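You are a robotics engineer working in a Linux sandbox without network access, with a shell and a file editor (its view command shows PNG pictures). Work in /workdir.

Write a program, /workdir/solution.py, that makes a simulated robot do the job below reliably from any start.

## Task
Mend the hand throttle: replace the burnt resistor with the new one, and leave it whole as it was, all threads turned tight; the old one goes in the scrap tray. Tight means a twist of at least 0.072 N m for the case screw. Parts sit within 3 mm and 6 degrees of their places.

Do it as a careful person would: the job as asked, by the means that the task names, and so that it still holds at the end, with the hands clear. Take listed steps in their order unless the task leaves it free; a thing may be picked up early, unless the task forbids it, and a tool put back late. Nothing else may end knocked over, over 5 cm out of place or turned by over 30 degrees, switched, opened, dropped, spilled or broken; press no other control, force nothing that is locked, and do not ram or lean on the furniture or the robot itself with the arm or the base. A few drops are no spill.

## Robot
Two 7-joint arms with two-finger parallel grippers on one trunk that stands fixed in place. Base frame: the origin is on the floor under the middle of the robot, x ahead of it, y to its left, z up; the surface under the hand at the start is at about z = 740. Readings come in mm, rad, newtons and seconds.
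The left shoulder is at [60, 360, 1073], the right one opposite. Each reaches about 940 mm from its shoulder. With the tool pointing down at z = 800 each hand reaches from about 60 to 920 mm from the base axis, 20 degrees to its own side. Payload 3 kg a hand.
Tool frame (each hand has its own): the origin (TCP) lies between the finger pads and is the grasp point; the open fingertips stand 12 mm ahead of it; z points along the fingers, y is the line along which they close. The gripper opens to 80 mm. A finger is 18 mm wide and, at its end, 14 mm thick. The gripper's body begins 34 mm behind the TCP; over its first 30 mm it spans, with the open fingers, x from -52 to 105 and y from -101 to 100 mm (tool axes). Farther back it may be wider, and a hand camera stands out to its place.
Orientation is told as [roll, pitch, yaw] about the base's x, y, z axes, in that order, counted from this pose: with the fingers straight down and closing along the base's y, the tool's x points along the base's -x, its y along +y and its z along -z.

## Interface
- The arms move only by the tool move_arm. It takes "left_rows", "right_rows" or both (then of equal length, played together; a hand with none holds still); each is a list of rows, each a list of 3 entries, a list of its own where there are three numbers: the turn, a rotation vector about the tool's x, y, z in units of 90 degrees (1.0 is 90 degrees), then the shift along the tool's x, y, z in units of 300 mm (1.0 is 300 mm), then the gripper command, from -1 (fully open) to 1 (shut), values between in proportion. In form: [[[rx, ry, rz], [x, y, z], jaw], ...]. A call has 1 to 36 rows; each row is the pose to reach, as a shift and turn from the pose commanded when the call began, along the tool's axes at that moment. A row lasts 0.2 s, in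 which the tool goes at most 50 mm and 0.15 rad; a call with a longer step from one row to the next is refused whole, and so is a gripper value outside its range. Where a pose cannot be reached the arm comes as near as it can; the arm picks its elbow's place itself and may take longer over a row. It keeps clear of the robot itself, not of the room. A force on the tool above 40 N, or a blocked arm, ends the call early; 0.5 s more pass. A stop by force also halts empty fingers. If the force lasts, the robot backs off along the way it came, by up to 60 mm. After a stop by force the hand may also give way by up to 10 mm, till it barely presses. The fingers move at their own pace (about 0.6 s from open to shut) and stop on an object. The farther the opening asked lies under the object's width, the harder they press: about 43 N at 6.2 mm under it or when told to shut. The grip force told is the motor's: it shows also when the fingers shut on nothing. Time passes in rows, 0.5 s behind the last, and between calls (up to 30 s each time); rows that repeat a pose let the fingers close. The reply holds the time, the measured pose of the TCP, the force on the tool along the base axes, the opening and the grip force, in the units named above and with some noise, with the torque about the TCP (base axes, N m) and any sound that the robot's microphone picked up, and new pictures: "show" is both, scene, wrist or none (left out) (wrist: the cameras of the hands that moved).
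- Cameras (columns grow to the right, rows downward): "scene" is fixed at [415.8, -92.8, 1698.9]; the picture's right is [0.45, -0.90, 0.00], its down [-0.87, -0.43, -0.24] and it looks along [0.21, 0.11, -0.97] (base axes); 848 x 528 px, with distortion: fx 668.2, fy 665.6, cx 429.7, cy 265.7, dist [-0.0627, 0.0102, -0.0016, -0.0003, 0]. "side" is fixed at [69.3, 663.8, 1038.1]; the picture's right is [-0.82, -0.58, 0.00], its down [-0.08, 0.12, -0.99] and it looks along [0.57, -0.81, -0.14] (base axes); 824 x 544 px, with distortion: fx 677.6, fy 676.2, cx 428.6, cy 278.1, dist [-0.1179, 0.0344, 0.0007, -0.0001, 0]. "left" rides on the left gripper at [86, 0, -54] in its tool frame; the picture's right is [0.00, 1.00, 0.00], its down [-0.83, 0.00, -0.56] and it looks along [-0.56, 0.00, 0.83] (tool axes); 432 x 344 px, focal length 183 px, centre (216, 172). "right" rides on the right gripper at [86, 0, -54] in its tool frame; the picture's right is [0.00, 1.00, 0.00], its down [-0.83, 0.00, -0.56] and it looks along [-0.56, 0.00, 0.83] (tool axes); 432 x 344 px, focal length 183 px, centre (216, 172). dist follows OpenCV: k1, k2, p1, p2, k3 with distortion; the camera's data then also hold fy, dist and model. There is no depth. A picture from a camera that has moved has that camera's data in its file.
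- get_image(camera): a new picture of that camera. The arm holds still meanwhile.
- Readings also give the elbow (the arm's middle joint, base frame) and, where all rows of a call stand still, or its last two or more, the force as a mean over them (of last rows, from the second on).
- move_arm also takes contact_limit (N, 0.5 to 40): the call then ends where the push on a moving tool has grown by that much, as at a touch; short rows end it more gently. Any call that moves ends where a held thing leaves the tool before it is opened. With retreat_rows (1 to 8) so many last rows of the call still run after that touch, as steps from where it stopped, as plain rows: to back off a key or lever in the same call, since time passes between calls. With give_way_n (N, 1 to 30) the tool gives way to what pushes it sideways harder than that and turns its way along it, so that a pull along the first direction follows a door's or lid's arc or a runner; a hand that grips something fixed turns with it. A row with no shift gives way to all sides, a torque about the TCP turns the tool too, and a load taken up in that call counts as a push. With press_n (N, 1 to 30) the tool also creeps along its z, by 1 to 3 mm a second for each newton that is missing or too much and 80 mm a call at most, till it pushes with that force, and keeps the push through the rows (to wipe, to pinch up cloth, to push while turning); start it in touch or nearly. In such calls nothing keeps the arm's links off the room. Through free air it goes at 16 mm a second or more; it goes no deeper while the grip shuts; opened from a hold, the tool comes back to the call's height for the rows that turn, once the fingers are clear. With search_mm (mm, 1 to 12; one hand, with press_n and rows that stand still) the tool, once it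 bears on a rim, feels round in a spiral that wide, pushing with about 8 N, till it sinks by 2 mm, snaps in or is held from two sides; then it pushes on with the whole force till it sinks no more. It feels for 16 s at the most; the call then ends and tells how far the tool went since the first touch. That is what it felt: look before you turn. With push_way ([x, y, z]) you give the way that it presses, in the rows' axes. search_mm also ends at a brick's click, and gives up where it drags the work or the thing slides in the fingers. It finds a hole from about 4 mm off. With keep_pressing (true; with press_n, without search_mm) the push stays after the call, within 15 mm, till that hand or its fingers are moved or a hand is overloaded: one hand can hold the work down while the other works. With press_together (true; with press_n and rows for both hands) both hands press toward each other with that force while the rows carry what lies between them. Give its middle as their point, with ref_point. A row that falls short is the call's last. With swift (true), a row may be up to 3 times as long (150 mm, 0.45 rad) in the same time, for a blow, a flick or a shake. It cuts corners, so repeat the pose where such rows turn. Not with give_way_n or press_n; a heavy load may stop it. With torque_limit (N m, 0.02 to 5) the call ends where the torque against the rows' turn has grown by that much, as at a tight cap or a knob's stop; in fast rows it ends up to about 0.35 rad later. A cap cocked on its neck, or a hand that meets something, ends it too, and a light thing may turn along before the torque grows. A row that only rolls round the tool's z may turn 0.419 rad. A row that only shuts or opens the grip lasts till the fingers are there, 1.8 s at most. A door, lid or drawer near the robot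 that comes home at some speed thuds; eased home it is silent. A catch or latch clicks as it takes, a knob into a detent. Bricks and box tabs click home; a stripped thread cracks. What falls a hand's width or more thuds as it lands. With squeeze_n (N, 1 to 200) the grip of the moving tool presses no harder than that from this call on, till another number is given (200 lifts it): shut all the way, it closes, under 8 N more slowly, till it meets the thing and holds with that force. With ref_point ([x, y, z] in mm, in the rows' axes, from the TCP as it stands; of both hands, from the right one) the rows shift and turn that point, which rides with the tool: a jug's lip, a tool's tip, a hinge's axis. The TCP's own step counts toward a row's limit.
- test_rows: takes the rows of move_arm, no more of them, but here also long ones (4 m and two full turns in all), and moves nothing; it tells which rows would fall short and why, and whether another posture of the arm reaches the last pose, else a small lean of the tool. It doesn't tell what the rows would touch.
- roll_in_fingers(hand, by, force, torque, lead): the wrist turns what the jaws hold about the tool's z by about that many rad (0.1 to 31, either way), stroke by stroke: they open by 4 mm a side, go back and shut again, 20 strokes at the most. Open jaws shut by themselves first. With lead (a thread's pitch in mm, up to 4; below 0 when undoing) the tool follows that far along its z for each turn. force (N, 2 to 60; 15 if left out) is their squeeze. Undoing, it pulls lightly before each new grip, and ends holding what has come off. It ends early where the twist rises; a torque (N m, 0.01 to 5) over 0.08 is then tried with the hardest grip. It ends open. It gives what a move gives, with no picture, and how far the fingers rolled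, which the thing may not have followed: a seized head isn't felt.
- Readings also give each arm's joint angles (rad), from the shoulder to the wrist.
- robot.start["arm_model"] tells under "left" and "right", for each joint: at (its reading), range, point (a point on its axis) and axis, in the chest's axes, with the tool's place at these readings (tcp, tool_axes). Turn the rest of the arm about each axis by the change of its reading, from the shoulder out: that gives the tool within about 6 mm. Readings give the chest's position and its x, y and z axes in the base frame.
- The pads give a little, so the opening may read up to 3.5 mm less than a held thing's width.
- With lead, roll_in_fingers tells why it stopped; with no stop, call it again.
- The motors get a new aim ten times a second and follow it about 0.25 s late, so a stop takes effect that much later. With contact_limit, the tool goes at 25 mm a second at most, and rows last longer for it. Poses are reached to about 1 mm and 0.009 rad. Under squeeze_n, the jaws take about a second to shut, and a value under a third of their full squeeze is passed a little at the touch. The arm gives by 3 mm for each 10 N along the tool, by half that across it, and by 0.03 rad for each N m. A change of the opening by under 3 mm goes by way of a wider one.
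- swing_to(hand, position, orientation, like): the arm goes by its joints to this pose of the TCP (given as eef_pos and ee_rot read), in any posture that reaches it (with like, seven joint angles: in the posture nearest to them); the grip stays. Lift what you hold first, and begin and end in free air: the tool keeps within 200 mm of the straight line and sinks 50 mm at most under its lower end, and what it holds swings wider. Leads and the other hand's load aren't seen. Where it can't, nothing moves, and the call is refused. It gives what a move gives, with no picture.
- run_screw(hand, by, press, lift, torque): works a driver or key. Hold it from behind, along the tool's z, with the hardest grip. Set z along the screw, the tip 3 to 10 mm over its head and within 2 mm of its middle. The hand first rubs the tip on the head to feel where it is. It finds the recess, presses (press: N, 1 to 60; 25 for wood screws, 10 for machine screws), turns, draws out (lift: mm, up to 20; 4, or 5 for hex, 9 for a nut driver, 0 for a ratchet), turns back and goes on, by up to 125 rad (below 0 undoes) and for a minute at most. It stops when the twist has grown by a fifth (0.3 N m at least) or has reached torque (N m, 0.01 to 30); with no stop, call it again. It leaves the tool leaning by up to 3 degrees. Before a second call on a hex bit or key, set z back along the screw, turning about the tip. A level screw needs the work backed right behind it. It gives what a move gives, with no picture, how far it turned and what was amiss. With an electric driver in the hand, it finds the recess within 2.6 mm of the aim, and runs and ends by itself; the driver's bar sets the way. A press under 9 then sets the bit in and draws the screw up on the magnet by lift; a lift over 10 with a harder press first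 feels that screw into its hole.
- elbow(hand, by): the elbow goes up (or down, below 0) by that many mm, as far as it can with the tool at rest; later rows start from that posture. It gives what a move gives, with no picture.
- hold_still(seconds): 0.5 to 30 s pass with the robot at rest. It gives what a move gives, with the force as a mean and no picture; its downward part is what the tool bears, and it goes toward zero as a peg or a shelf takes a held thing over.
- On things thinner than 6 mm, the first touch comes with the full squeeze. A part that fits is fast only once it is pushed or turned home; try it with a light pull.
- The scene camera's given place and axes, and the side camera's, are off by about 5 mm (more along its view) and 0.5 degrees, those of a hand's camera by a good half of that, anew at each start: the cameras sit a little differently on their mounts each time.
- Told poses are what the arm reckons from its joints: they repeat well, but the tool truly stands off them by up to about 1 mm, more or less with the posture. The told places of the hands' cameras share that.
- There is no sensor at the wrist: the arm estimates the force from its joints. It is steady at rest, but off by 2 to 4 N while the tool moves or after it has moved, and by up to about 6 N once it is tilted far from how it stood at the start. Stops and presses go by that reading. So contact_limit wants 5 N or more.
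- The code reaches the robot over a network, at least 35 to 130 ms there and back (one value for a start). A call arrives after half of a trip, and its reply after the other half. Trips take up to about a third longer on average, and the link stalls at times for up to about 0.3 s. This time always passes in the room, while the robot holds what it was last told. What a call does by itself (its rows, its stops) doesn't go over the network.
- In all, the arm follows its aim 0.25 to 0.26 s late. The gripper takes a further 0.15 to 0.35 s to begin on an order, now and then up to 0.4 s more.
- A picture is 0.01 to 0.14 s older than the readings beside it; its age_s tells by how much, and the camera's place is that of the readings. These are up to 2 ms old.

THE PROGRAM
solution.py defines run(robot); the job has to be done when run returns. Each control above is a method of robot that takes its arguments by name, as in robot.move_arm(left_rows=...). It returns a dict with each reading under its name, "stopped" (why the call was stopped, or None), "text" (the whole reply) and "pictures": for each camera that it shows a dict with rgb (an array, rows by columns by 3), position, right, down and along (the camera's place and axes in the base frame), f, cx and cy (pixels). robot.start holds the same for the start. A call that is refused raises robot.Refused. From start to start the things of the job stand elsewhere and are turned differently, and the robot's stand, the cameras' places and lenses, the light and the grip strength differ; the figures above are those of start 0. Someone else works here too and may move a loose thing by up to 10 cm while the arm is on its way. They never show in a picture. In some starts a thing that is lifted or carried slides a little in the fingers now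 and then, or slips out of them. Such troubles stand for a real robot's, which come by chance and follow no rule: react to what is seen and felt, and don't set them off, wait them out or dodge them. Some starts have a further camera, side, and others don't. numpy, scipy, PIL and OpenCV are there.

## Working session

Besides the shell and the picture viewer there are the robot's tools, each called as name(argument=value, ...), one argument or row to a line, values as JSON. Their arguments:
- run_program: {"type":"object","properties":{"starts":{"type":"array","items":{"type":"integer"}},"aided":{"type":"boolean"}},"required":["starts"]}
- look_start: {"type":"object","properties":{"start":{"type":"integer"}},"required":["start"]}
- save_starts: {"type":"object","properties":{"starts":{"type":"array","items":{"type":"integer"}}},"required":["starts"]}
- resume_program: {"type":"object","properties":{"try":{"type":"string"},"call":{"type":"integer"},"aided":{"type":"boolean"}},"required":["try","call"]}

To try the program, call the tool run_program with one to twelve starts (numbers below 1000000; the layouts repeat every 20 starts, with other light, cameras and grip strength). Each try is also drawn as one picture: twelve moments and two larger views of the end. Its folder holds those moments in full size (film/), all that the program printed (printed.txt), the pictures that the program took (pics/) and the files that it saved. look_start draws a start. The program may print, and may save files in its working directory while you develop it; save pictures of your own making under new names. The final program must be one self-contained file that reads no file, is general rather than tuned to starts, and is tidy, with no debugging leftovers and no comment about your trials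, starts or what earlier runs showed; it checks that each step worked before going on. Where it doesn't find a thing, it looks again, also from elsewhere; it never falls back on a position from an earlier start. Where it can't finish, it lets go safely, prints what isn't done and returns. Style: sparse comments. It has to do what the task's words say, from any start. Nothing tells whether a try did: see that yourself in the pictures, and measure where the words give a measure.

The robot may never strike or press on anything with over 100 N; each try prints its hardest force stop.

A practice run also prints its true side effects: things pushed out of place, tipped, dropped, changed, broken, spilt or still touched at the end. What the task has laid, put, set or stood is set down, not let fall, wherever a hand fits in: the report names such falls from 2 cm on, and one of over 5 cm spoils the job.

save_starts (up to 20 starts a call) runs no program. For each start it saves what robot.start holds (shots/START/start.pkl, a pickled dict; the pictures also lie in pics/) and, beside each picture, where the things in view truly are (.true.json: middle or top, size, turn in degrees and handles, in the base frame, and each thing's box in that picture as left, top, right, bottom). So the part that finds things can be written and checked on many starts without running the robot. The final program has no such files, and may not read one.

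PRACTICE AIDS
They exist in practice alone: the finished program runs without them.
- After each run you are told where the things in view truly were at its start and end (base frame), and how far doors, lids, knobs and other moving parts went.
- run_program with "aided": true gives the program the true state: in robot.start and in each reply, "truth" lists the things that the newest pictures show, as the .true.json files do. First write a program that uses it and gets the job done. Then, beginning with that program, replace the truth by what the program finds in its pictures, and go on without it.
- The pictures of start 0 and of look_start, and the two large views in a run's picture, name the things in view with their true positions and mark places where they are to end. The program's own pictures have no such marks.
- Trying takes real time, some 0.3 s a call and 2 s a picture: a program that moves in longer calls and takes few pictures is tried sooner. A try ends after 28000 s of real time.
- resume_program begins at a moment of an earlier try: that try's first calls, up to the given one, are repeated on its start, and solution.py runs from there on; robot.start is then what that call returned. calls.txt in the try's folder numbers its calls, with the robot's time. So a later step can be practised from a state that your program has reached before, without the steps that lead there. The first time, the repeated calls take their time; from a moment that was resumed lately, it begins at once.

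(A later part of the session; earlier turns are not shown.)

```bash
            angle = min(left_over, abs(arm.roll_room()[int(way > 0)]))
            left_over -= angle
            sunk = rise - np.clip(rise - way * angle / (2 * np.pi) * PITCH, 0, THREAD)
            rise -= sunk
            if arm.stroke(way * angle, sunk, 200 if way < 0 else 34, back=left_over > 0.3):
                raise Trouble("the hand was stopped while it turned a screw")
        arm.go(arm.aim.raised(10))

    def feel_cover(self, place):
        """The cover's height beside a screw, against its nominal height."""
        arm = self.left
        arm.open_on_the_way(15)
        arm.travel(self.over_screw(place, 14), 55)
        return arm.touch(self.over_screw(place))

    def undo_screws(self):
        arm = self.use(self.left)
        for place in SCREWS:
            self.find_case(arm, THROTTLE)
            self.cover_heights[place] = self.feel_cover(place)
            arm.go(self.over_screw(place, 14))
            rise = 0.0
            for _ in range(4):
                self.spin(place, rise, THREAD + 0.8)
                rise = self.head_rise(place)
                if rise > THREAD - 0.6:
                    break
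                self.find_case(arm, THROTTLE)
                arm.travel(self.over_screw(place, 14), 55)
            else:
                raise Trouble("a screw would not come undone")

    def run_in(self, place):
        arm = self.left
        self.find_case(arm, THROTTLE)
        arm.travel(self.over_screw(place, 14), 55)
        rise = THREAD
        for _ in range(4):
            self.spin(place, rise, 0.0)
            rise = self.head_rise(place)
            if rise < 0.7:
                return
        raise Trouble("a screw would not go in")

    def tighten_by_hand(self, place):
        arm = self.left
        arm.roll(arm.roll_room()[0] + 1.0)
        self.straddle(place, 0.0)
        stopped = arm.tool("roll_in_fingers", by=6.0, force=60, lead=0.01, torque=TWIST)
        arm.jaw = 1 - arm.opening / 40
        arm.go(downward(arm.aim.p + 14 * UP, attitude(arm.aim)[2]))
        return bool(stopped) and "torque asked" in stopped

    def tighten_screws(self):
        self.use(self.left)
        for place in SCREWS:
            self.run_in(place)
            print("tight", self.tighten_by_hand(place))

    # Handling

    def pick(self, arm, part, pose, tool, opening):
        """Grips a part and lifts it clear. Returns its pose in the hand."""
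        arm.open_on_the_way(opening)
        axis = tool.R[:, 2]
        arm.travel(tool.shifted(-28 * axis), 55)
        arm.go(tool.shifted(-14 * axis))
        short = arm.feel(arm.steer(tool))
        if short > 2.5:
            arm.go(tool.shifted(-28 * axis))
            raise Trouble(f"the fingers met something on the way to the {part.name}")
        held = arm.pose.inverse * pose
        arm.grip(0, squeeze_n=30)
        if abs(arm.opening - part.width) > 2.5:
            arm.grip(opening)
            arm.go(tool.shifted(-28 * axis))
            raise Trouble(f"the {part.name} was missed")
        held.p[1] -= (held * (pose.inverse * tool)).p[1]
        self.in_hand(arm, part, held)
        arm.go(arm.aim.raised(12), pace=5)
        arm.go(arm.aim.raised(33 - (pose.p[2] - part.rest) - 12 + 0), pace=10) if pose.p[2] - part.rest < 20 else None
        self.in_hand(arm, part, held)
        return held

    def in_hand(self, arm, part, held):
        view = arm.look()
        pose, match = fit([view], part.pieces, view.tool * held, (2, 2, 2, 3, 3, 3), (5, 3, 2))
        return view.tool.inverse * pose, match

    def put(self, arm, part, held, place, opening, stages=(), press=0.0):
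        """Sets the held part down at the place and lets go."""
        tool = place * held.inverse
        arm.travel(tool.raised(33 - (place.p[2] - part.rest) + (0 if place.p[2] - part.rest < 1 else 4)), 0, pace=25)
        self.in_hand(arm, part, held)
        for height in stages:
            arm.feel(arm.steer(tool.raised(height)))
            self.in_hand(arm, part, held)
        if not stages:
            arm.go(tool.raised(8), pace=8)
        short = arm.feel(arm.steer(tool.raised(-press)), expected=press + 1)
        self.in_hand(arm, part, held)
        if short > 0.7:
            arm.move(arm.aim.raised(arm.pose.p[2] - arm.aim.p[2]))
        arm.grip(opening)
        arm.go(arm.aim.shifted(-25 * arm.aim.R[:, 2]), pace=10)
        self.seen[part] = place
        return short - press

    def lay_aside(self, part, grip, opening):
        pass

    def take_cover_off(self):
        arm = self.use(self.left)
        views = [self.overview(arm, 130)]
        for pose, _ in spot(views, DRIVER, self.case.p, 450, count=1):
            self.seen[DRIVER] = pose
        views.append(self.find_case(arm, THROTTLE))
        place = self.free_place(COVER, self.case, COVER_GRIP, [arm], views)
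        held = self.pick(arm, COVER, self.case, self.case * COVER_GRIP, 47)
        self.put(arm, COVER, held, place, 47, press=2)

    def take_trigger_out(self):
        arm = self.use(self.left)
        views = [self.overview(arm, 60), self.find_case(arm, CASE)]
        pose, match = fit(views[1:], TRIGGER.pieces, self.case * PIVOT, (0.5, 0.5, 0, 0, 2, 10), (8, 4, 2))
        pose = level(pose.p, pose.yaw)
        place = self.free_place(TRIGGER, pose, TRIGGER_GRIP, [arm], views)
        held = self.pick(arm, TRIGGER, pose, pose * TRIGGER_GRIP, 14)
        self.put(arm, TRIGGER, held, place, 14)

    def seat_grip(self, arm):
        """The tool's pose on a resistor in its cradle, leaning so as to clear the front wall."""
        tool = self.case * downward(SEAT.p - (0, 3, 0), -90 * arm.sign, (0, -13))
        return tool.shifted((BITE - TIP) * tool.R[:, 2])

    def scrap_burnt(self):
        tray = self.locate(TRAY)
        place = level(tray.p + (TRAY_FLOOR + BURNT.rest) * UP, self.case.yaw + 90)
        arms = [arm for arm in (self.right, self.left) if arm.reaches(self.seat_grip(arm))]
        arm = self.use(arms[0])
        self.find_case(arm, CASE, -90 * arm.sign)
        pose = self.case * SEAT
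        held = self.pick(arm, BURNT, pose, self.seat_grip(arm), 19)
        tool = downward(place.p + (TIP - BITE) * UP, attitude(arm.aim)[2])
        place = tool * held
        self.put(arm, BURNT, held, place, 22, press=2)

    def fit_new(self):
        guess = self.locate(NEW)
        arms = [arm for arm in (self.right, self.left) if arm.reaches(self.seat_grip(arm))]
        arm = self.use(self.nearer(downward(guess.p), arms))
        self.find_case(arm, CASE, -90 * arm.sign)
        yaw = min((guess.yaw, guess.yaw + 180), key=lambda yaw: abs(wrap(yaw - arm.bearing(guess) + arm.sign * 20)))
        pose, _ = self.measure(arm, NEW, guess, yaw)
        pose = level(pose.p, yaw + wrap(pose.yaw - yaw, 180))
        tool = pose * downward((3 * arm.sign, 0, TIP - BITE))
        held = self.pick(arm, NEW, pose, tool, 22)
        place = self.seat_grip(arm) * held
        place = place.shifted((self.case * SEAT).p - place.p)
        self.put(arm, NEW, held, place, 19, stages=(13, 5))
        self.find_case(arm, CASE)

    def put_trigger_back(self):
        arm = self.use(self.left)
        self.find_case(arm, CASE)
        pose = self.locate(TRIGGER, arm)
        held = self.pick(arm, TRIGGER, pose, pose * TRIGGER_GRIP, 14)
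        self.put(arm, TRIGGER, held, self.case * PIVOT, 14, stages=(22, 14))

    def put_cover_back(self):
        arm = self.use(self.left)
        self.find_case(arm, CASE)
        pose = self.locate(COVER, arm)
        held = self.pick(arm, COVER, pose, pose * COVER_GRIP, 47)
        self.put(arm, COVER, held, self.case, 47, stages=(15, 6), press=2)

    def work(self):
        self.find_throttle()
        self.calibrate(self.right)
        self.calibrate(self.left)
        self.undo_screws()
        self.take_cover_off()
        self.take_trigger_out()
        self.scrap_burnt()
        self.fit_new()
        self.put_trigger_back()
        self.put_cover_back()
        self.tighten_screws()
        self.find_case(self.left, THROTTLE)
        self.left.park()


def run(robot):
    try:
        Job(robot).work()
    except Trouble as trouble:
        print("Not done:", trouble)
E
cat > ../dev/tail.py <<'E'


# ---- development logging (not part of the final program) ----
import pickle as _pickle, sys as _sys, traceback as _tb
np.set_printoptions(precision=2, suppress=True, linewidth=200)
_LOG = open("log.txt", "w"); _S = {"n": 0, "truth": [], "views": [], "t": 0}
def _log(*a):
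    print(*a, file=_LOG, flush=True)
def _fmt(P):
    a = Rotation.from_matrix(P.R).as_euler("xyz", degrees=True)
    return "%s r%.1f p%.1f y%.2f" % (P.p, a[0], a[1], a[2])
def _who(n=2, k=3):
    f = _sys._getframe(n); out = []
    while f and len(out) < k:
        if not f.f_code.co_name.startswith(("_", "<")): out.append(f.f_code.co_name)
        f = f.f_back
    return "<".join(out)
class _Robot:
    def __init__(s, r): s._r = r; s.start = r.start; s.Refused = r.Refused
    def __getattr__(s, name):
        def _f(**kw):
            r = getattr(s._r, name)(**kw); _S["n"] += 1
            if r.get("truth") is not None and name == "get_image": _S["truth"] = r["truth"]
            if name == "get_image": return r
            side = kw.get("hand") or ("left" if "left_rows" in kw else "right")
            ex = [l[:150] for l in r["text"].split("\n") if not l.startswith(("clock", "left_", "right_", "chest", "left joints", "right joints"))]
            _S["t"] = r["clock"]
            _log("#%d %.1f %s %s p%s rot%s F%s op%.1f gf%.0f q7 %.2f %s" % (_S["n"], r["clock"], side[0], _who(2, 5), np.array(r[side + "_eef_pos"]) - (0, 0, 746), np.degrees(r[side + "_ee_rot"]).round(1), np.array(r[side + "_force"]), r[side + "_opening"], r[side + "_grip_force"], r[side + "_joint angles"][6], ex or ""))
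            return r
        return _f
_look = Arm.look
def _look2(self):
    v = _look(self); v.n = _S["n"]; v.truth = _S["truth"]
    _S["views"].append(dict(n=v.n, side=self.side, floor=self.floor, trim=self.trim.copy(), p=v.tool.p, R=v.tool.R, op=self.opening, truth=v.truth, who=_who(2, 4), cam={k: x for k, x in v.picture.items() if k != "rgb"}))
    cv2.imwrite("v%03d.png" % v.n, v.picture["rgb"][:, :, ::-1]); _pickle.dump(_S["views"], open("views.pkl", "wb"))
    _log("VIEW %d %s" % (v.n, _who(2, 4)), "; ".join("%s %s y%s t%s" % (t["name"].split()[-1] if "resistor" not in t["name"] else t["name"].split()[0], [int(c) for c in t["centre"]], int(t["yaw"]), t.get("tilt")) for t in v.truth if "centre" in t and not any(w in t["name"] for w in ("leaflet", "board"))))
    return v
Arm.look = _look2
_fit = fit
def fit(views, model, pose, *a, **k):
    P, m = _fit(views, model, pose, *a, **k)
    name = [p.name for p in globals().values() if isinstance(p, Part) and p.pieces is model]
    d = pose.inverse * P
    _log("  FIT", _who(2, 2), name, [getattr(v, "n", 0) for v in views], _fmt(P), "m%.2f" % m, "delta", _fmt(d), k.get("trim", ""))
    return P, m
_spot = spot
def spot(views, part, *a, **k):
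    r = _spot(views, part, *a, **k)
    _log("  SPOT", _who(2, 2), part.name, [(p.p[:2].round().tolist(), round(p.yaw), round(s, 2)) for p, s in r])
    return r
def _wrap(cls, name):
    f = getattr(cls, name)
    def _g(self, *a, **k):
        try:
            r = f(self, *a, **k)
        except Trouble as e:
            _log("  TROUBLE", name, e); raise
        _log("  =", name, "%.2f" % r if isinstance(r, float) else _fmt(r) if isinstance(r, Pose) else r if isinstance(r, (bool, str)) else "", "t=%.0f #%d" % (_S["t"], _S["n"]))
        return r
    setattr(cls, name, _g)
for _n in ("feel", "touch"): _wrap(Arm, _n)
for _n, _f in list(vars(Job).items()):
    if callable(_f) and not _n.startswith("_") and _n not in ("other", "use", "search", "nearer", "over_screw", "seat_grip", "overview", "in_hand") and not _n.endswith("_grips"): _wrap(Job, _n)
_run = run
def run(robot):
    try:
        _run(_Robot(robot))
    except Exception:
        _log(_tb.format_exc()); print(_tb.format_exc()[-400:])
E
cat > ../dev/build.sh <<'E'
#!/bin/bash
# build.sh [extra dev files...] ; "final" builds the clean program
cd /workdir
if [ "$1" = final ]; then cat src/s[0-9]_*.py > solution.py; else cat src/s[0-9]_*.py $(for f in "$@"; do echo dev/$f; done) dev/tail.py > solution.py; fi
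python3 -m py_compile solution.py && wc -l solution.py
E
chmod +x ../dev/build.sh; ../dev/build.sh
cd ../dev; sed -i "s/v=View(d\['pic'\],trim,/v=View(d['pic'],0,trim,/" vt.py
cat > t6.py <<'E'
from vt import *
import json,time
for s in range(20):
    st=load(f'/workdir/shots/{s}/start.pkl'); T={}
    for f in glob.glob(f'/workdir/shots/{s}/pics/*.true.json'):
        for t in json.load(open(f))['things']: T[t['name']]=t
    b=np.array(T['throttle work board']['centre'][:2]); out=[]
    t0=time.time()
    for n in ('left','right','scene'):
        v=View(st['pictures'][n],746)
        r=spot([v],THROTTLE,(600,0),450,count=2)
        out.append([((p.p[:2]-b).round().astype(int).tolist(),round(p.yaw),round(sc,2)) for p,sc in r])
    print(s,T['throttle work board']['foot_top_z'],out,round(time.time()-t0,1))
E
python3 t6.py
```

```text
981 solution.py
0 [740.0, 780.0] [[([48, -39], 75, 0.7), ([24, -60], 150, 0.68)], [([420, 3], 7, 0.72), ([30, -51], 158, 0.68)], [([-6, 3], 0, 1.04), ([-27, 0], 0, 0.77)]] 1.4
1 [740.0, 780.0] [[([28, -58], 158, 0.75), ([4, 5], -8, 0.72)], [([22, -61], 158, 0.69), ([-5, -13], 0, 0.66)], [([52, -34], 90, 0.71), ([28, -58], 150, 0.67)]] 1.4
2 [740.0, 780.0] [[([-3, -3], 0, 0.82), ([27, -57], 165, 0.74)], [([267, 3], 15, 0.67), ([0, -6], 7, 0.64)], [([9, 3], 0, 0.94), ([-12, 0], 0, 0.74)]] 1.4
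3 [740.0, 780.0] [[([66, -49], 90, 0.68), ([-36, 2], -60, 0.65)], [([36, -52], 158, 0.7), ([0, -7], 0, 0.65)], [([9, -7], 0, 1.02), ([-12, -10], 0, 0.8)]] 1.4
4 [740.0, 780.0] [[([56, -48], 82, 0.68), ([29, -63], 150, 0.68)], [([32, -60], 158, 0.66), ([-1, -12], 0, 0.64)], [([50, -9], 82, 0.78), ([-1, 33], 0, 0.68)]] 1.4
5 [740.0, 780.0] [[([26, -55], 150, 0.68), ([-13, -4], 0, 0.67)], [([23, -58], 158, 0.73), ([-49, -16], 0, 0.67)], [([2, 5], 0, 0.72), ([-19, 5], 0, 0.62)]] 1.4
6 [740.0, 780.0] [[([-14, -2], 0, 0.69), ([10, -2], 0, 0.68)], [([28, -50], 158, 0.74), ([-41, -5], 0, 0.69)], [([7, -8], 0, 0.89), ([-14, -11], 0, 0.7)]] 1.4
7 [740.0, 780.0] [[([56, -45], 82, 0.7), ([26, -63], 150, 0.68)], [([5, 0], 0, 0.71), ([29, -54], 158, 0.7)], [([-1, -6], 0, 1.03), ([-22, -9], 0, 0.77)]] 1.4
8 [740.0, 780.0] [[([-42, -3], -38, 0.66), ([36, -57], 150, 0.65)], [([3, -6], 0, 0.68), ([33, -57], 158, 0.66)], [([-3, -6], 0, 1.07), ([-24, -9], 0, 0.77)]] 1.4
9 [740.0, 780.0] [[([47, -43], 75, 0.72), ([50, -22], 75, 0.68)], [([29, -55], 158, 0.71), ([2, -10], 0, 0.67)], [([-1, -4], 0, 0.94), ([-22, -7], 0, 0.74)]] 1.4
10 [740.0, 780.0] [[([28, -60], 158, 0.73), ([1, 6], 0, 0.71)], [([490, -174], -8, 0.68), ([469, -180], 0, 0.61)], [([58, -9], 90, 0.75), ([-23, 15], -75, 0.66)]] 1.4
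11 [740.0, 780.0] [[([50, -42], 75, 0.71), ([29, -60], 158, 0.69)], [([26, -60], 158, 0.69), ([-1, -12], 0, 0.66)], [([2, 9], 0, 0.89), ([-19, 6], 0, 0.7)]] 1.4
12 [740.0, 780.0] [[([334, 66], -30, 0.7), ([55, -42], 82, 0.69)], [([31, -54], 158, 0.76), ([4, 0], -8, 0.72)], [([4, 9], 0, 0.89), ([-17, 6], 0, 0.72)]] 1.4
13 [740.0, 780.0] [[([25, -58], 158, 0.71), ([49, -40], 75, 0.68)], [([28, -55], 158, 0.72), ([4, -7], 0, 0.72)], [([10, 5], 0, 1.14), ([-11, 2], 0, 0.79)]] 1.4
14 [740.0, 780.0] [[([51, -46], 82, 0.69), ([24, -61], 150, 0.68)], [([27, -58], 165, 0.63), ([-3, -7], 0, 0.6)], [([9, -7], 0, 0.78), ([-12, -10], 0, 0.67)]] 1.4
15 [740.0, 780.0] [[([5, 3], -8, 0.75), ([-16, 0], 0, 0.72)], [([35, -57], 165, 0.76), ([5, -6], 0, 0.7)], [([-1, 0], 0, 1.14), ([-22, 0], 0, 0.79)]] 1.4
16 [740.0, 780.0] [[([54, -39], 82, 0.7), ([27, -60], 150, 0.67)], [([27, -48], 158, 0.68), ([-6, 3], 0, 0.68)], [([-6, 0], 0, 1.04), ([-27, 0], 0, 0.78)]] 1.4
17 [740.0, 780.0] [[([28, -57], 150, 0.68), ([55, -42], 82, 0.68)], [([28, -60], 158, 0.71), ([-8, -15], 0, 0.67)], [([-8, -12], 0, 0.99), ([-29, -15], 0, 0.79)]] 1.4
18 [740.0, 780.0] [[([-41, -4], -30, 0.67), ([34, -52], 150, 0.66)], [([-14, -4], 0, 0.84), ([25, -52], 158, 0.71)], [([-2, 5], 0, 0.77), ([22, -58], 158, 0.75)]] 1.4
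19 [740.0, 780.0] [[([51, -41], 82, 0.7), ([-6, -89], 105, 0.68)], [([-3, 1], 0, 0.73), ([30, -50], 158, 0.67)], [([0, -5], 7, 0.77), ([42, -38], 75, 0.71)]] 1.4
```

```bash
cd /workdir; ls; ls dev src runs; wc -l src/*.py dev/*.py; cat src/s1_head.py src/s2_models.py
```

```text
__pycache__
dev
m0.png
m1.png
m2.png
m3.png
m4.png
mont.py
pics
runs
shots
solution.py
src
start0
z.png
dev:
base.py
build.sh
e1.py
e10.py
e11.py
e12.py
e13.py
e14.py
e15.py
e2.py
e3.py
e4.py
e5.py
e6.py
e7.py
e8.py
e9.py
mk.sh
mo.py
pre1.py
t1.py
t2.py
t3.py
t4.py
t5.py
t6.py
tail.py
tools.py
vt.py

runs:
002_start0
003_start0
004_start0
005_start0
006_start0
006_start12
007_start0
008_start0
009_start0
010_start0
011_start0
012_start0
012_start1
012_start10
012_start12
012_start13
012_start2
013_start0
013_start1
014_start0
014_start1
014_start13
015_start1
015_start13
016_start0
016_start1
016_start12
016_start13

src:
s1_head.py
s2_models.py
s3_view.py
s4_arm.py
s5_job.py
   99 src/s1_head.py
   51 src/s2_models.py
  223 src/s3_view.py
  185 src/s4_arm.py
  354 src/s5_job.py
   80 dev/base.py
   20 dev/e1.py
   13 dev/e10.py
   17 dev/e11.py
   21 dev/e12.py
   24 dev/e13.py
   22 dev/e14.py
   13 dev/e15.py
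   10 dev/e2.py
    7 dev/e3.py
   20 dev/e4.py
   22 dev/e5.py
   20 dev/e6.py
   16 dev/e7.py
   18 dev/e8.py
   13 dev/e9.py
   16 dev/mo.py
   11 dev/pre1.py
   10 dev/t1.py
   22 dev/t2.py
   28 dev/t3.py
   16 dev/t4.py
   14 dev/t5.py
   13 dev/t6.py
   69 dev/tail.py
   28 dev/tools.py
   60 dev/vt.py
 1535 total
"""Mends the hand throttle: opens it, swaps the resistor, closes it and tightens its screws."""
import cv2
import numpy as np
from scipy.optimize import least_squares
from scipy.spatial.transform import Rotation

UP = np.array([0.0, 0.0, 1.0])
FINGERS_DOWN = np.diag([-1.0, 1.0, -1.0])


class Trouble(Exception):
    """A step that could not be done."""


class Pose:
    """A rigid frame. Calling it maps points from that frame to its parent."""

    def __init__(self, p=(0, 0, 0), R=None):
        self.p = np.array(p, float)
        self.R = np.eye(3) if R is None else np.array(R, float)

    def __call__(self, points):
        return np.asarray(points, float) @ self.R.T + self.p

    def __mul__(self, other):
        return Pose(self(other.p), self.R @ other.R)

    @property
    def inverse(self):
        return Pose(-self.p @ self.R, self.R.T)

    @property
    def yaw(self):
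        return np.degrees(np.arctan2(self.R[1, 0], self.R[0, 0]))

    @property
    def lean(self):
        return np.degrees(np.arccos(min(1.0, abs(self.R[2, 2]))))

    def shifted(self, by):
        return Pose(self.p + by, self.R)

    def raised(self, by):
        return self.shifted(by * UP)

    def nudged(self, step):
        """Shifts (mm) and turns (degrees) along and about the frame's own axes."""
        return self * Pose(step[:3], turn(step[3:]))


def turn(degrees):
    return Rotation.from_rotvec(np.radians(degrees)).as_matrix()


def level(p, yaw=0.0):
    return Pose(p, turn(yaw * UP))


def downward(p, yaw=0.0, tilt=(0.0, 0.0)):
    """A tool pose with the fingers down, turned by yaw and then tilted about x and y."""
    return Pose(p, turn((*tilt, 0.0)) @ turn(yaw * UP) @ FINGERS_DOWN)


def attitude(tool):
    """The two tilt angles and the yaw from which downward builds this tool pose."""
    axis = np.cross(-UP, tool.R[:, 2])
    tilt = axis * tool.lean / max(length(axis), 1e-9)
    return np.array([tilt[0], tilt[1], Pose(R=turn(tilt).T @ tool.R @ FINGERS_DOWN).yaw])


def wrap(degrees, period=360):
    return (degrees + period / 2) % period - period / 2


def length(vector):
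    return float(np.linalg.norm(vector))


def circle(x, y, radius, corners=20):
    angles = np.arange(corners) * 2 * np.pi / corners
    return np.column_stack([x + radius * np.cos(angles), y + radius * np.sin(angles)])


def slot(start, end, radius):
    return np.vstack([circle(*start, radius, 12), circle(*end, radius, 12)])


def rectangle(x0, x1, y0, y1):
    return np.array([(x0, y0), (x1, y0), (x1, y1), (x0, y1)], float)


def prism(outline, *heights):
    return np.array([(x, y, z) for z in heights for x, y in outline], float)


def rod(x0, x1, radius):
    return prism(circle(0, 0, radius), x0, x1)[:, [2, 0, 1]]


class Part:
    """A thing's shape as convex pieces with their colours, and the height of its frame when it lies."""

    def __init__(self, name, pieces, rest=0.0, period=360, width=0.0):
        self.name, self.pieces, self.rest, self.period, self.width = name, pieces, rest, period, width
        self.corners = np.vstack([corners for corners, _ in pieces])


# Lengths are in mm and heights count from the top of the work board.
BOARD_TOP = 746.0
TIP = 12.0
FINGER = (prism(rectangle(-10, 10, -1, 15), -9, TIP),
          np.vstack([prism(rectangle(-11, 11, 5, 17), -2), prism(rectangle(-14, 14, 12, 32), -36)]))
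MOUNT_SPREAD = (3, 3, 4, 0.4, 0.4, 0.4)

# The throttle's own frame: x from the handle to the head, y to the trigger's side.
OUTLINES = ([(27, -44.6), (83.1, -46.1), (91.3, -38), (91.3, 37.3), (83.3, 45.5), (29.2, 45.5), (25.8, 42.3), (25.4, -4.2)],
            [(27, -44.6), (25.4, -4.2), (-52.2, -16.5), (-60.3, -24.7), (-60.3, -48.2), (-50.8, -55.1)])
SEAM, COVER_TOP, HEAD_TOP = 13.0, 29.0, 33.0
SCREWS = ((37.5, 35.8), (-36.4, -33.2))
PITCH, THREAD = 0.8, 5.0
TWIST = 0.09
PIVOT = level((38.5, 11.5, 3.0), -2.0)
PIVOT_TOP = 22.0
SEAT = level((71.5, 0.0, 13.6), 90.0)
BLADE = ((-6, 0.5), (-20, 1.5), (-32.1, 5), (-41.3, 12.7))


def shell(bottom, top):
    return [(prism(outline, bottom, top), "green") for outline in OUTLINES]


THROTTLE = Part("throttle", shell(0, COVER_TOP - 0.6))
CASE = Part("case", shell(0, SEAM) + [(prism(circle(*place, 6.5), 3, 23), None) for place in SCREWS])
COVER = Part("cover", shell(SEAM, COVER_TOP - 0.6), rest=-SEAM, width=38.6)
TRIGGER = Part("trigger", [(prism(circle(0, 0, 7.25), 0, 22.4), "black")]
               + [(prism(slot(start, end, 3.15), 0.5, 17.5), "black") for start, end in zip(BLADE, BLADE[1:])]
               + [(prism(np.vstack([circle(5, -0.7, 3), circle(34.9, -5, 4)]), 20.2, 21.7), "copper")], width=6.2)
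NEW = Part("new resistor", [(rod(-21, 21, 6.5), "white"), (rod(-25, -21, 6.3), "warm"), (rod(21, 25, 6.3), "warm")],
           rest=6.5, period=180, width=11.8)
BURNT = Part("burnt resistor", [(rod(-25, 25, 6.5), "burnt")], rest=6.5, period=180, width=11.8)
TRAY = Part("scrap tray", [(np.vstack([prism(rectangle(-51, 51, -38, 38), 0), prism(rectangle(-55, 55, -42.5, 42.5), 22)]), "red")],
            period=180)
TRAY_FLOOR = 4.0
DRIVER = Part("screwdriver", [(prism(circle(0, 0, 15), 83, 93), "yellow")], period=10, width=31.0)

COVER_GRIP = downward((-3, -28.6, COVER_TOP + TIP - 7.5), 7.5)
TRIGGER_GRIP = downward((-18.5, 1.4, 17.5 + TIP - 6), -8)
BITE = 3.0
```

```bash
cd /workdir; cat src/s3_view.py src/s4_arm.py
```

```text
def ramp(values, low, high):
    return np.clip((values - low) / (high - low), 0, 1).astype(np.float32)


def sample(image, pixels):
    pixels = np.nan_to_num(pixels).clip(-9999, 9999).astype(np.float32)
    return cv2.remap(image, pixels[..., 0], pixels[..., 1], cv2.INTER_LINEAR)


def paint(mask, pixels, value=1):
    hull = cv2.convexHull(np.round(pixels.clip(-9999, 9999) * 16).astype(np.int32))
    cv2.fillConvexPoly(mask, hull, value, shift=4)


class View:
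    """A picture with its camera, and colours taken relative to the blue work board."""

    def __init__(self, picture, floor, trim=None, tool=None, opening=0.0):
        self.picture, self.tool = picture, tool
        self.trim = np.zeros(6) if trim is None else trim
        u, _, vt = np.linalg.svd(np.array([picture[k] for k in ("right", "down", "along")]).T)
        self.told = Pose(picture["position"], u @ vt).raised(-floor)
        rgb = picture["rgb"].astype(np.float32)
        self.clear = np.zeros(rgb.shape[:2], np.float32)
        self.clear[2:-2, 2:-2] = 1
        if tool is not None:
            self.clear[int(0.92 * len(rgb)):] = 0
            self.hide([tool((piece + (0, opening / 2, 0)) * (1, side, 1)) for side in (-1, 1) for piece in FINGER])
        red, green, blue = rgb.transpose(2, 0, 1)
        board = (blue > 1.04 * red) & (green > 1.04 * red) & (green < 1.12 * blue) & (green > 80) & (self.clear > 0)
        self.rgb = rgb / (np.median(rgb[board], 0) if board.sum() > 500 else np.float32((140, 165, 180)))
        self.maps = {}

    def hide(self, pieces):
        for points in pieces:
            paint(self.clear, self.project(points), 0)

    def camera(self, trim=None):
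        return self.told.nudged(self.trim if trim is None else trim)

    def project(self, points, trim=None):
        seen = self.camera(trim).inverse(points)
        depth = np.maximum(seen[..., 2], 1.0)
        x, y = seen[..., 0] / depth, seen[..., 1] / depth
        lens = self.picture
        if lens.get("dist") is not None:
            k1, k2, p1, p2, k3 = lens["dist"]
            r2 = np.minimum(x * x + y * y, 1.0)
            scale = 1 + r2 * (k1 + r2 * (k2 + r2 * k3))
            x, y = (x * scale + 2 * p1 * x * y + p2 * (r2 + 2 * x * x),
                    y * scale + 2 * p2 * x * y + p1 * (r2 + 2 * y * y))
        return np.stack([lens["cx"] + lens["f"] * x, lens["cy"] + lens.get("fy", lens["f"]) * y], -1)

    def colour(self, name):
        """How much each pixel looks like the named material, from 0 to 1."""
        if not self.maps:
            red, green, blue = cv2.GaussianBlur(self.rgb, (0, 0), 0.6).transpose(2, 0, 1)
            light = (red + green + blue) / 3
            warmth = (red - blue) / (light + 0.08)
            greenness = (green - np.maximum(red, blue)) / (light + 0.08)
            redness = (red - 2 * green + blue) / (light + 0.08)
            plain = 1 - ramp(greenness, 0.05, 0.3)
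            self.maps = {
                "green": 1 - plain,
                "red": ramp(redness, 0.6, 1.1),
                "black": ramp(light, 0.55, 0.3) * plain,
                "warm": ramp(warmth, 0.1, 0.4) * plain,
                "white": ramp(warmth, 0.08, 0.2) * ramp(warmth, 0.8, 0.6) * ramp(light, 0.5, 0.75),
                "copper": ramp(warmth, 0.1, 0.25) * ramp(light, 0.45, 0.7) * plain,
                "plain": plain,
                "burnt": np.maximum(ramp(light, 0.45, 0.3), ramp(warmth, 0.2, 0.4) * ramp(light, 0.9, 0.7)) * plain,
                "yellow": ramp(warmth, 0.9, 1.2) * ramp(redness, 0.05, -0.15),
                "board": ramp(warmth, 0.25, 0.12) * plain * ramp(light, 0.15, 0.3),
            }
        return self.maps[name]


def silhouette(view, model, pose):
    """Points on the visible outline of a model's convex pieces, with pixels, outward normals and colours."""
    hulls, found = [], []
    for corners, _ in model:
        pixels = view.project(pose(corners))
        order = cv2.convexHull(pixels.astype(np.float32), returnPoints=False)[:, 0]
        edges = np.roll(pixels[order], -1, 0) - pixels[order]
        spans = np.linalg.norm(edges, axis=1) + 1e-9
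        normals = edges[:, ::-1] * (1, -1) / spans[:, None]
        normals *= np.sign(np.sum(normals * (pixels[order] - pixels.mean(0))))
        hulls.append((corners[order], pixels[order], spans, normals))
    for k, (corners, _, spans, normals) in enumerate(hulls):
        if model[k][1] is None:
            continue
        ends = np.cumsum(spans)
        marks = np.linspace(0, ends[-1], int(np.clip(ends[-1] / 3, 8, 200)), endpoint=False) + 0.01
        edge = np.searchsorted(ends, marks).clip(0, len(ends) - 1)
        left = (ends[edge] - marks)[:, None] / spans[edge, None]
        points = corners[edge] * left + np.roll(corners, -1, 0)[edge] * (1 - left)
        pixels, outward = view.project(pose(points)), normals[edge]
        keep = sample(view.clear, pixels + np.reshape([-3, 0, 3], (3, 1, 1)) * outward).min(0) > 0.9
        for other, (_, rim, _, rim_normals) in enumerate(hulls):
            if other != k:
                beyond = (pixels + 1.5 * outward) @ rim_normals.T - np.sum(rim * rim_normals, 1)
                keep &= beyond.max(1) > 0.5
        if keep.any():
            found.append((points[keep], pixels[keep], outward[keep], model[k][1]))
    return found


def find_edges(view, pixels, normals, colour, reach):
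    """For each outline pixel, how far outward the colour really ends and how clear that edge is."""
    offsets = np.arange(-2 * reach - 8, 2 * reach + 9) / 2
    line = pixels[:, None] + offsets[:, None] * normals[:, None]
    lines = [line + side * normals[:, None, ::-1] * (1, -1) for side in (-1, 0, 1)]
    inside = sum(sample(view.colour(colour), each) for each in lines) / 3
    step = cv2.filter2D(inside, -1, np.float32([[1, 1, 1, 1, 1, 0, -1, -1, -1, -1, -1]]) / 5)
    step *= cv2.erode(sample(view.clear, line), np.ones((1, 7), np.uint8))
    rough = (step * np.exp(-0.3 * (offsets / reach) ** 2) * (abs(offsets) <= reach)).argmax(1)
    rows = np.arange(len(pixels))
    rgb = sum(sample(view.rgb, each) for each in lines) / 3
    contrast = rgb[rows, (rough - 5).clip(0)] - rgb[rows, rough + 5]
    slope = -np.gradient(np.einsum("ijk,ik->ij", rgb, contrast), axis=1)
    slope = np.maximum(slope, 0) ** 3 * (abs(offsets - offsets[rough, None]) <= 2) + 1e-12
    return slope @ offsets / slope.sum(1), ramp(step[rows, rough], 0.15, 0.5)


def fit(views, model, pose, slack=(5, 5, 0, 0, 0, 5), reach=(6, 3, 2), trim=None):
    """Fits a model's outline to pictures. Returns its pose and the share of the outline that matches.

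    slack: how far the pose may be off along and about its own axes, 0 for fixed.
    trim: a camera's mounting error, to be fitted too and updated in place.
    """
    spread = np.concatenate([slack, np.zeros(6) if trim is None else MOUNT_SPREAD])
    free = np.flatnonzero(spread)
    state = np.concatenate([np.zeros(6), np.zeros(6) if trim is None else trim])
    match = 0.0
    for radius in reach:
        edges = []
        for view in views:
            for points, pixels, normals, colour in silhouette(view, model, pose.nudged(state[:6])):
                offsets, weights = find_edges(view, pixels, normals, colour, radius)
                edges.append((view, points, pixels + offsets[:, None] * normals, normals, weights))
        if sum(edge[4].sum() for edge in edges) < 8:
            return pose, 0.0
        weights = np.concatenate([edge[4] for edge in edges])

        def misses(values):
            state[free] = values
            placed, mount = pose.nudged(state[:6]), None if trim is None else state[6:]
            return np.concatenate([np.sum((view.project(placed(points), mount) - seen) * normals, 1)
                                   for view, points, seen, normals, _ in edges])

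        def cost(values):
            return np.concatenate([np.arcsinh(misses(values) * 5 / radius) * weights, values / spread[free]])

        best = least_squares(cost, state[free].copy(), loss="soft_l1", max_nfev=20, diff_step=None).x
        match = float(np.mean((abs(misses(best)) < 1.2) & (weights > 0.3)))
        if trim is not None:
            trim[:] = state[6:]
    return pose.nudged(state[:6]), match


def ground(centre, span, cell):
    """A square grid of points on the board."""
    steps = np.arange(-span, span + cell / 2, cell)
    x, y = np.meshgrid(centre[0] + steps, centre[1] + steps)
    return np.stack([x, y, np.zeros_like(x)], -1)


def from_above(views, points, colour, merge=np.minimum):
    """A colour's strength at the points in the views that show them; 0 where none does."""
    result = np.full(points.shape[:2], np.nan, np.float32)
    for view in views:
        pixels = view.project(points)
        value = np.where(sample(view.clear, pixels) > 0.9, sample(view.colour(colour), pixels), np.nan)
        result = np.where(np.isnan(result), value, np.where(np.isnan(value), result, merge(result, value)))
    return np.nan_to_num(result)


def spot(views, part, centre, span, height=None, count=3):
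    """Rough places of a part that lies level within span of the centre, the likeliest first."""
    height = part.rest if height is None else height
    radius = np.linalg.norm(part.corners[:, :2], axis=1).max()
    cell = float(np.clip(radius / 25, 1.5, 3))
    size = int((radius + 12) / cell)
    points = ground(centre, span, cell)
    shown = [(corners, colour) for corners, colour in part.pieces if colour]
    layers = [from_above(views, points + (height + corners[:, 2].mean()) * UP, colour, np.maximum)
              for corners, colour in shown]
    board = from_above(views, points, "board", np.maximum)
    best, best_yaw = np.full(points.shape[:2], -9.0), np.zeros(points.shape[:2])
    for yaw in np.arange(0, part.period, 7.5):
        masks = np.zeros((len(shown), 2 * size + 1, 2 * size + 1), np.float32)
        for mask, (corners, _) in zip(masks, shown):
            paint(mask, level((0, 0, 0), yaw)(corners)[:, :2] / cell + size)
        distance = cv2.distanceTransform(np.uint8(masks.max(0) == 0), cv2.DIST_L2, 3) * cell
        ring = np.float32((distance > 4) & (distance < 11))
        score = cv2.filter2D(0.3 * board - layers[0], -1, ring / ring.sum(), borderType=cv2.BORDER_CONSTANT)
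        for layer, mask in zip(layers, masks):
            score += cv2.filter2D(layer, -1, mask / masks.sum(), borderType=cv2.BORDER_CONSTANT)
        best_yaw[score > best] = yaw
        best = np.maximum(best, score)
    places = []
    while len(places) < count and best.max() > 0.45:
        at = np.unravel_index(best.argmax(), best.shape)
        places.append((level(points[at] + height * UP, best_yaw[at]), float(best[at])))
        best[np.linalg.norm(points - points[at], axis=-1) < 20] = -9
    return places


def clearance(views, centre, span, heights):
    """A function that tells how far points are from anything but bare board."""
    cell = 2.0
    points = ground(centre, span, cell)
    bare = np.max([np.min([from_above([view], points + z * UP, "board") for z in heights], 0) for view in views], 0)
    bare = cv2.copyMakeBorder(cv2.medianBlur(np.uint8(bare > 0.5), 3)[1:-1, 1:-1], 1, 1, 1, 1, cv2.BORDER_CONSTANT)
    distance = cv2.distanceTransform(bare, cv2.DIST_L2, 5) * cell

    def at(places):
        index = np.round((places[..., :2] - points[0, 0, :2]) / cell).astype(int).clip(0, len(points) - 1)
        return distance[index[..., 1], index[..., 0]]

    return at


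class Arm:
    """One arm with its camera. Heights count from the board as this arm has felt it."""

    def __init__(self, robot, readings, side):
        self.robot, self.readings, self.side = robot, readings, side
        self.sign = 1 if side == "left" else -1
        self.model = robot.start["arm_model"][side]
        self.floor = BOARD_TOP
        self.trim = np.zeros(6)
        self.aim = self.pose
        self.jaw = 1 - min(self.opening, 80) / 40

    def read(self, name):
        return self.readings[f"{self.side}_{name}"]

    @property
    def opening(self):
        return self.read("opening")

    @property
    def pose(self):
        rotation = Rotation.from_euler("xyz", self.read("ee_rot")).as_matrix()
        return Pose(self.read("eef_pos"), rotation @ FINGERS_DOWN).raised(-self.floor)

    @property
    def shoulder(self):
        chest = Pose(self.readings["chest position"], np.transpose(self.readings["chest axes"]))
        return chest(self.model["point"][0]) - self.floor * UP

    def bearing(self, tool):
        return np.degrees(np.arctan2(*(tool.p - self.shoulder)[1::-1]))

    def winding(self, tool):
        """How far a tool pose turns the last joint from the middle of its range, in degrees."""
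        return wrap(attitude(tool)[2] - self.bearing(tool) + self.sign * 52)

    def spare(self, tool):
        """By how many mm a tool pose is within reach."""
        axis = tool.R[:, 2]
        to_flange = tool.p - 207 * axis - self.shoulder
        along = to_flange @ axis
        return 719 - np.hypot(along, length(to_flange - along * axis) - 88)

    def reaches(self, tool):
        return self.spare(tool) > 8 and abs(self.winding(tool)) < 140

    def within_reach(self, tool):
        """The pose drawn toward the shoulder as far as needed."""
        inward = (self.shoulder - tool.p) * (1, 1, 0)
        return tool.shifted(inward / length(inward) * 1.1 * max(0.0, 20 - self.spare(tool)))

    def roll_room(self):
        """How far the tool can still roll backward (below 0) and forward, in rad."""
        low, high = self.model["range"][6]
        angle = self.read("joint angles")[6]
        return sorted((self.sign * (angle - high + 0.15), self.sign * (angle - low - 0.15)))

    def call(self, name, **arguments):
        reply = getattr(self.robot, name)(**arguments)
        self.readings.update(reply)
        return reply["stopped"]

    def tool(self, name, **arguments):
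        """Runs one of the robot's own routines with this hand."""
        stopped = self.call(name, hand=self.side, **arguments)
        self.aim = self.pose
        return stopped

    def play(self, rows, **options):
        """Plays rows of (turn in rad, shift in mm, jaw) and keeps track of the commanded pose."""
        scaled = [[(np.array(spin) * 2 / np.pi).tolist(), (np.array(shift) / 300).tolist(), float(jaw)]
                  for spin, shift, jaw in rows]
        stopped = self.call("move_arm", **{f"{self.side}_rows": scaled}, **options)
        spin, shift, self.jaw = rows[-1]
        end = self.aim * Pose(shift, turn(np.degrees(spin)))
        if not stopped:
            self.aim = end
        elif "row's line" in stopped:
            way = (end.p - self.aim.p) / max(length(shift), 1e-6)
            self.aim = self.aim.shifted(way * ((self.pose.p - self.aim.p) @ way))
        else:
            self.aim = self.pose
        return stopped

    def move(self, *poses, pace=45, **options):
        """Goes through the poses in straight lines. Returns why it was stopped, if it was."""
        here = np.concatenate([self.aim.p, attitude(self.aim)])
        wound = self.bearing(self.aim) + self.sign * np.degrees(self.read("joint angles")[6])
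        here[5] = wound + wrap(here[5] - wound)
        path = [here]
        for pose in poses:
            there = np.concatenate([pose.p, attitude(pose)])
            if abs(wrap(there[5] - path[-1][5])) < 20:
                there[5] = path[-1][5] + wrap(there[5] - path[-1][5])
            else:
                there[5] = self.bearing(pose) - self.sign * 52 + self.winding(pose)
            change = there - path[-1]
            steps = int(max(length(change[:3]) / pace, length(change[3:]) / 8)) + 1
            path += list(path[-1] + np.outer(np.arange(1, steps + 1) / steps, change))
        while len(path) > 1:
            count = sum(np.cumprod([abs(state[5] - path[0][5]) < 165 for state in path[1:37]]))
            steps = [self.aim.inverse * downward(state[:3], state[5], state[3:5]) for state in path[1:count + 1]]
            stopped = self.play([(Rotation.from_matrix(step.R).as_rotvec(), step.p, self.jaw) for step in steps], **options)
            if stopped:
                return stopped
            path = path[count:]
        return None

    def go(self, *poses, pace=45):
        """A move through free air, which has to arrive."""
        stopped = self.move(*poses, pace=pace)
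        miss = self.aim.inverse * self.pose
        share = 1.0 if length(miss.p) > 3 else 0.15
        self.aim = self.aim.nudged(share * np.concatenate([miss.p, Rotation.from_matrix(miss.R).as_rotvec(degrees=True)]))
        if stopped:
            raise Trouble(f"the {self.side} arm was stopped: {stopped}")

    def travel(self, target, height=60, pace=45):
        """Up, across at no less than the height, and down."""
        start = self.aim
        if length((target.p - start.p)[:2]) > 260:
            height = max(height, 130)
        height = max(height, min(start.p[2], target.p[2]))
        corners = [pose.raised(height - pose.p[2]) for pose in (start, target) if pose.p[2] < height - 1]
        self.go(*corners, target, pace=pace)

    def park(self):
        place = downward(self.shoulder * (1, 1, 0) + (360, self.sign * 40, 250))
        if length(place.p - self.aim.p) > 20:
            self.travel(place, 150)

    def feel(self, target, expected=0.0):
        """Goes slowly to the target or a touch. Returns how far short of the target the tool is.

        A stop earlier than expected counts only if it comes twice at the same place.
        """
        way = (target.p - self.aim.p) / max(length(target.p - self.aim.p), 1e-6)
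        short = np.inf
        for _ in range(5):
            before = short
            stopped = self.move(target, pace=3, contact_limit=6)
            short = (target.p - self.pose.p) @ way
            if not stopped or short < expected or before - short < 0.6:
                break
        return short

    def steer(self, target):
        """The target, set off against the sideways error that the arm shows at present."""
        return target.shifted(((self.aim.p - self.pose.p) * (1, 1, 0)).clip(-1, 1))

    def touch(self, target, doubt=3.0):
        """The height by which the fingertips meet something above (+) or below (-) the target."""
        self.go(target.raised(doubt + 2))
        short = self.feel(target.raised(-doubt - 3), expected=doubt + 4)
        return short - doubt - 3

    def grip(self, opening, **options):
        self.play([((0, 0, 0), (0, 0, 0), 1 - opening / 40)], **options)

    def open_on_the_way(self, opening):
        self.jaw = 1 - opening / 40

    def roll(self, angle):
        steps = int(abs(angle) / 0.41) + 1
        return self.play([((0, 0, angle * k / steps), (0, 0, 0), self.jaw) for k in range(1, steps + 1)])

    def stroke(self, angle, sink, squeeze, back=True):
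        """Shuts on a screw head, rolls and sinks with it, lets go and rolls back."""
        steps, loose = int(abs(angle) / 0.415) + 1, self.jaw
        rows = [((0, 0, angle * k / steps), (0, 0, sink * k / steps), 1) for k in (*range(steps + 1), steps)]
        rows += [((0, 0, angle * k / steps), (0, 0, sink), loose) for k in range(steps, -1 if back else steps - 1, -1)]
        return self.play(rows, squeeze_n=squeeze)

    def look(self):
        picture = self.robot.get_image(camera=self.side)["pictures"][self.side]
        return View(picture, self.floor, self.trim, self.pose, self.opening)

    def look_at(self, point, yaw=0.0, height=70, ahead=25):
        """Takes a picture of a point from above, with the fingers out of its way."""
        tool = downward((point[0], point[1], height), yaw)
        self.open_on_the_way(80)
        self.travel(self.within_reach(tool.shifted(-ahead * tool.R[:, 0])), min(height, 60))
        return self.look()
```

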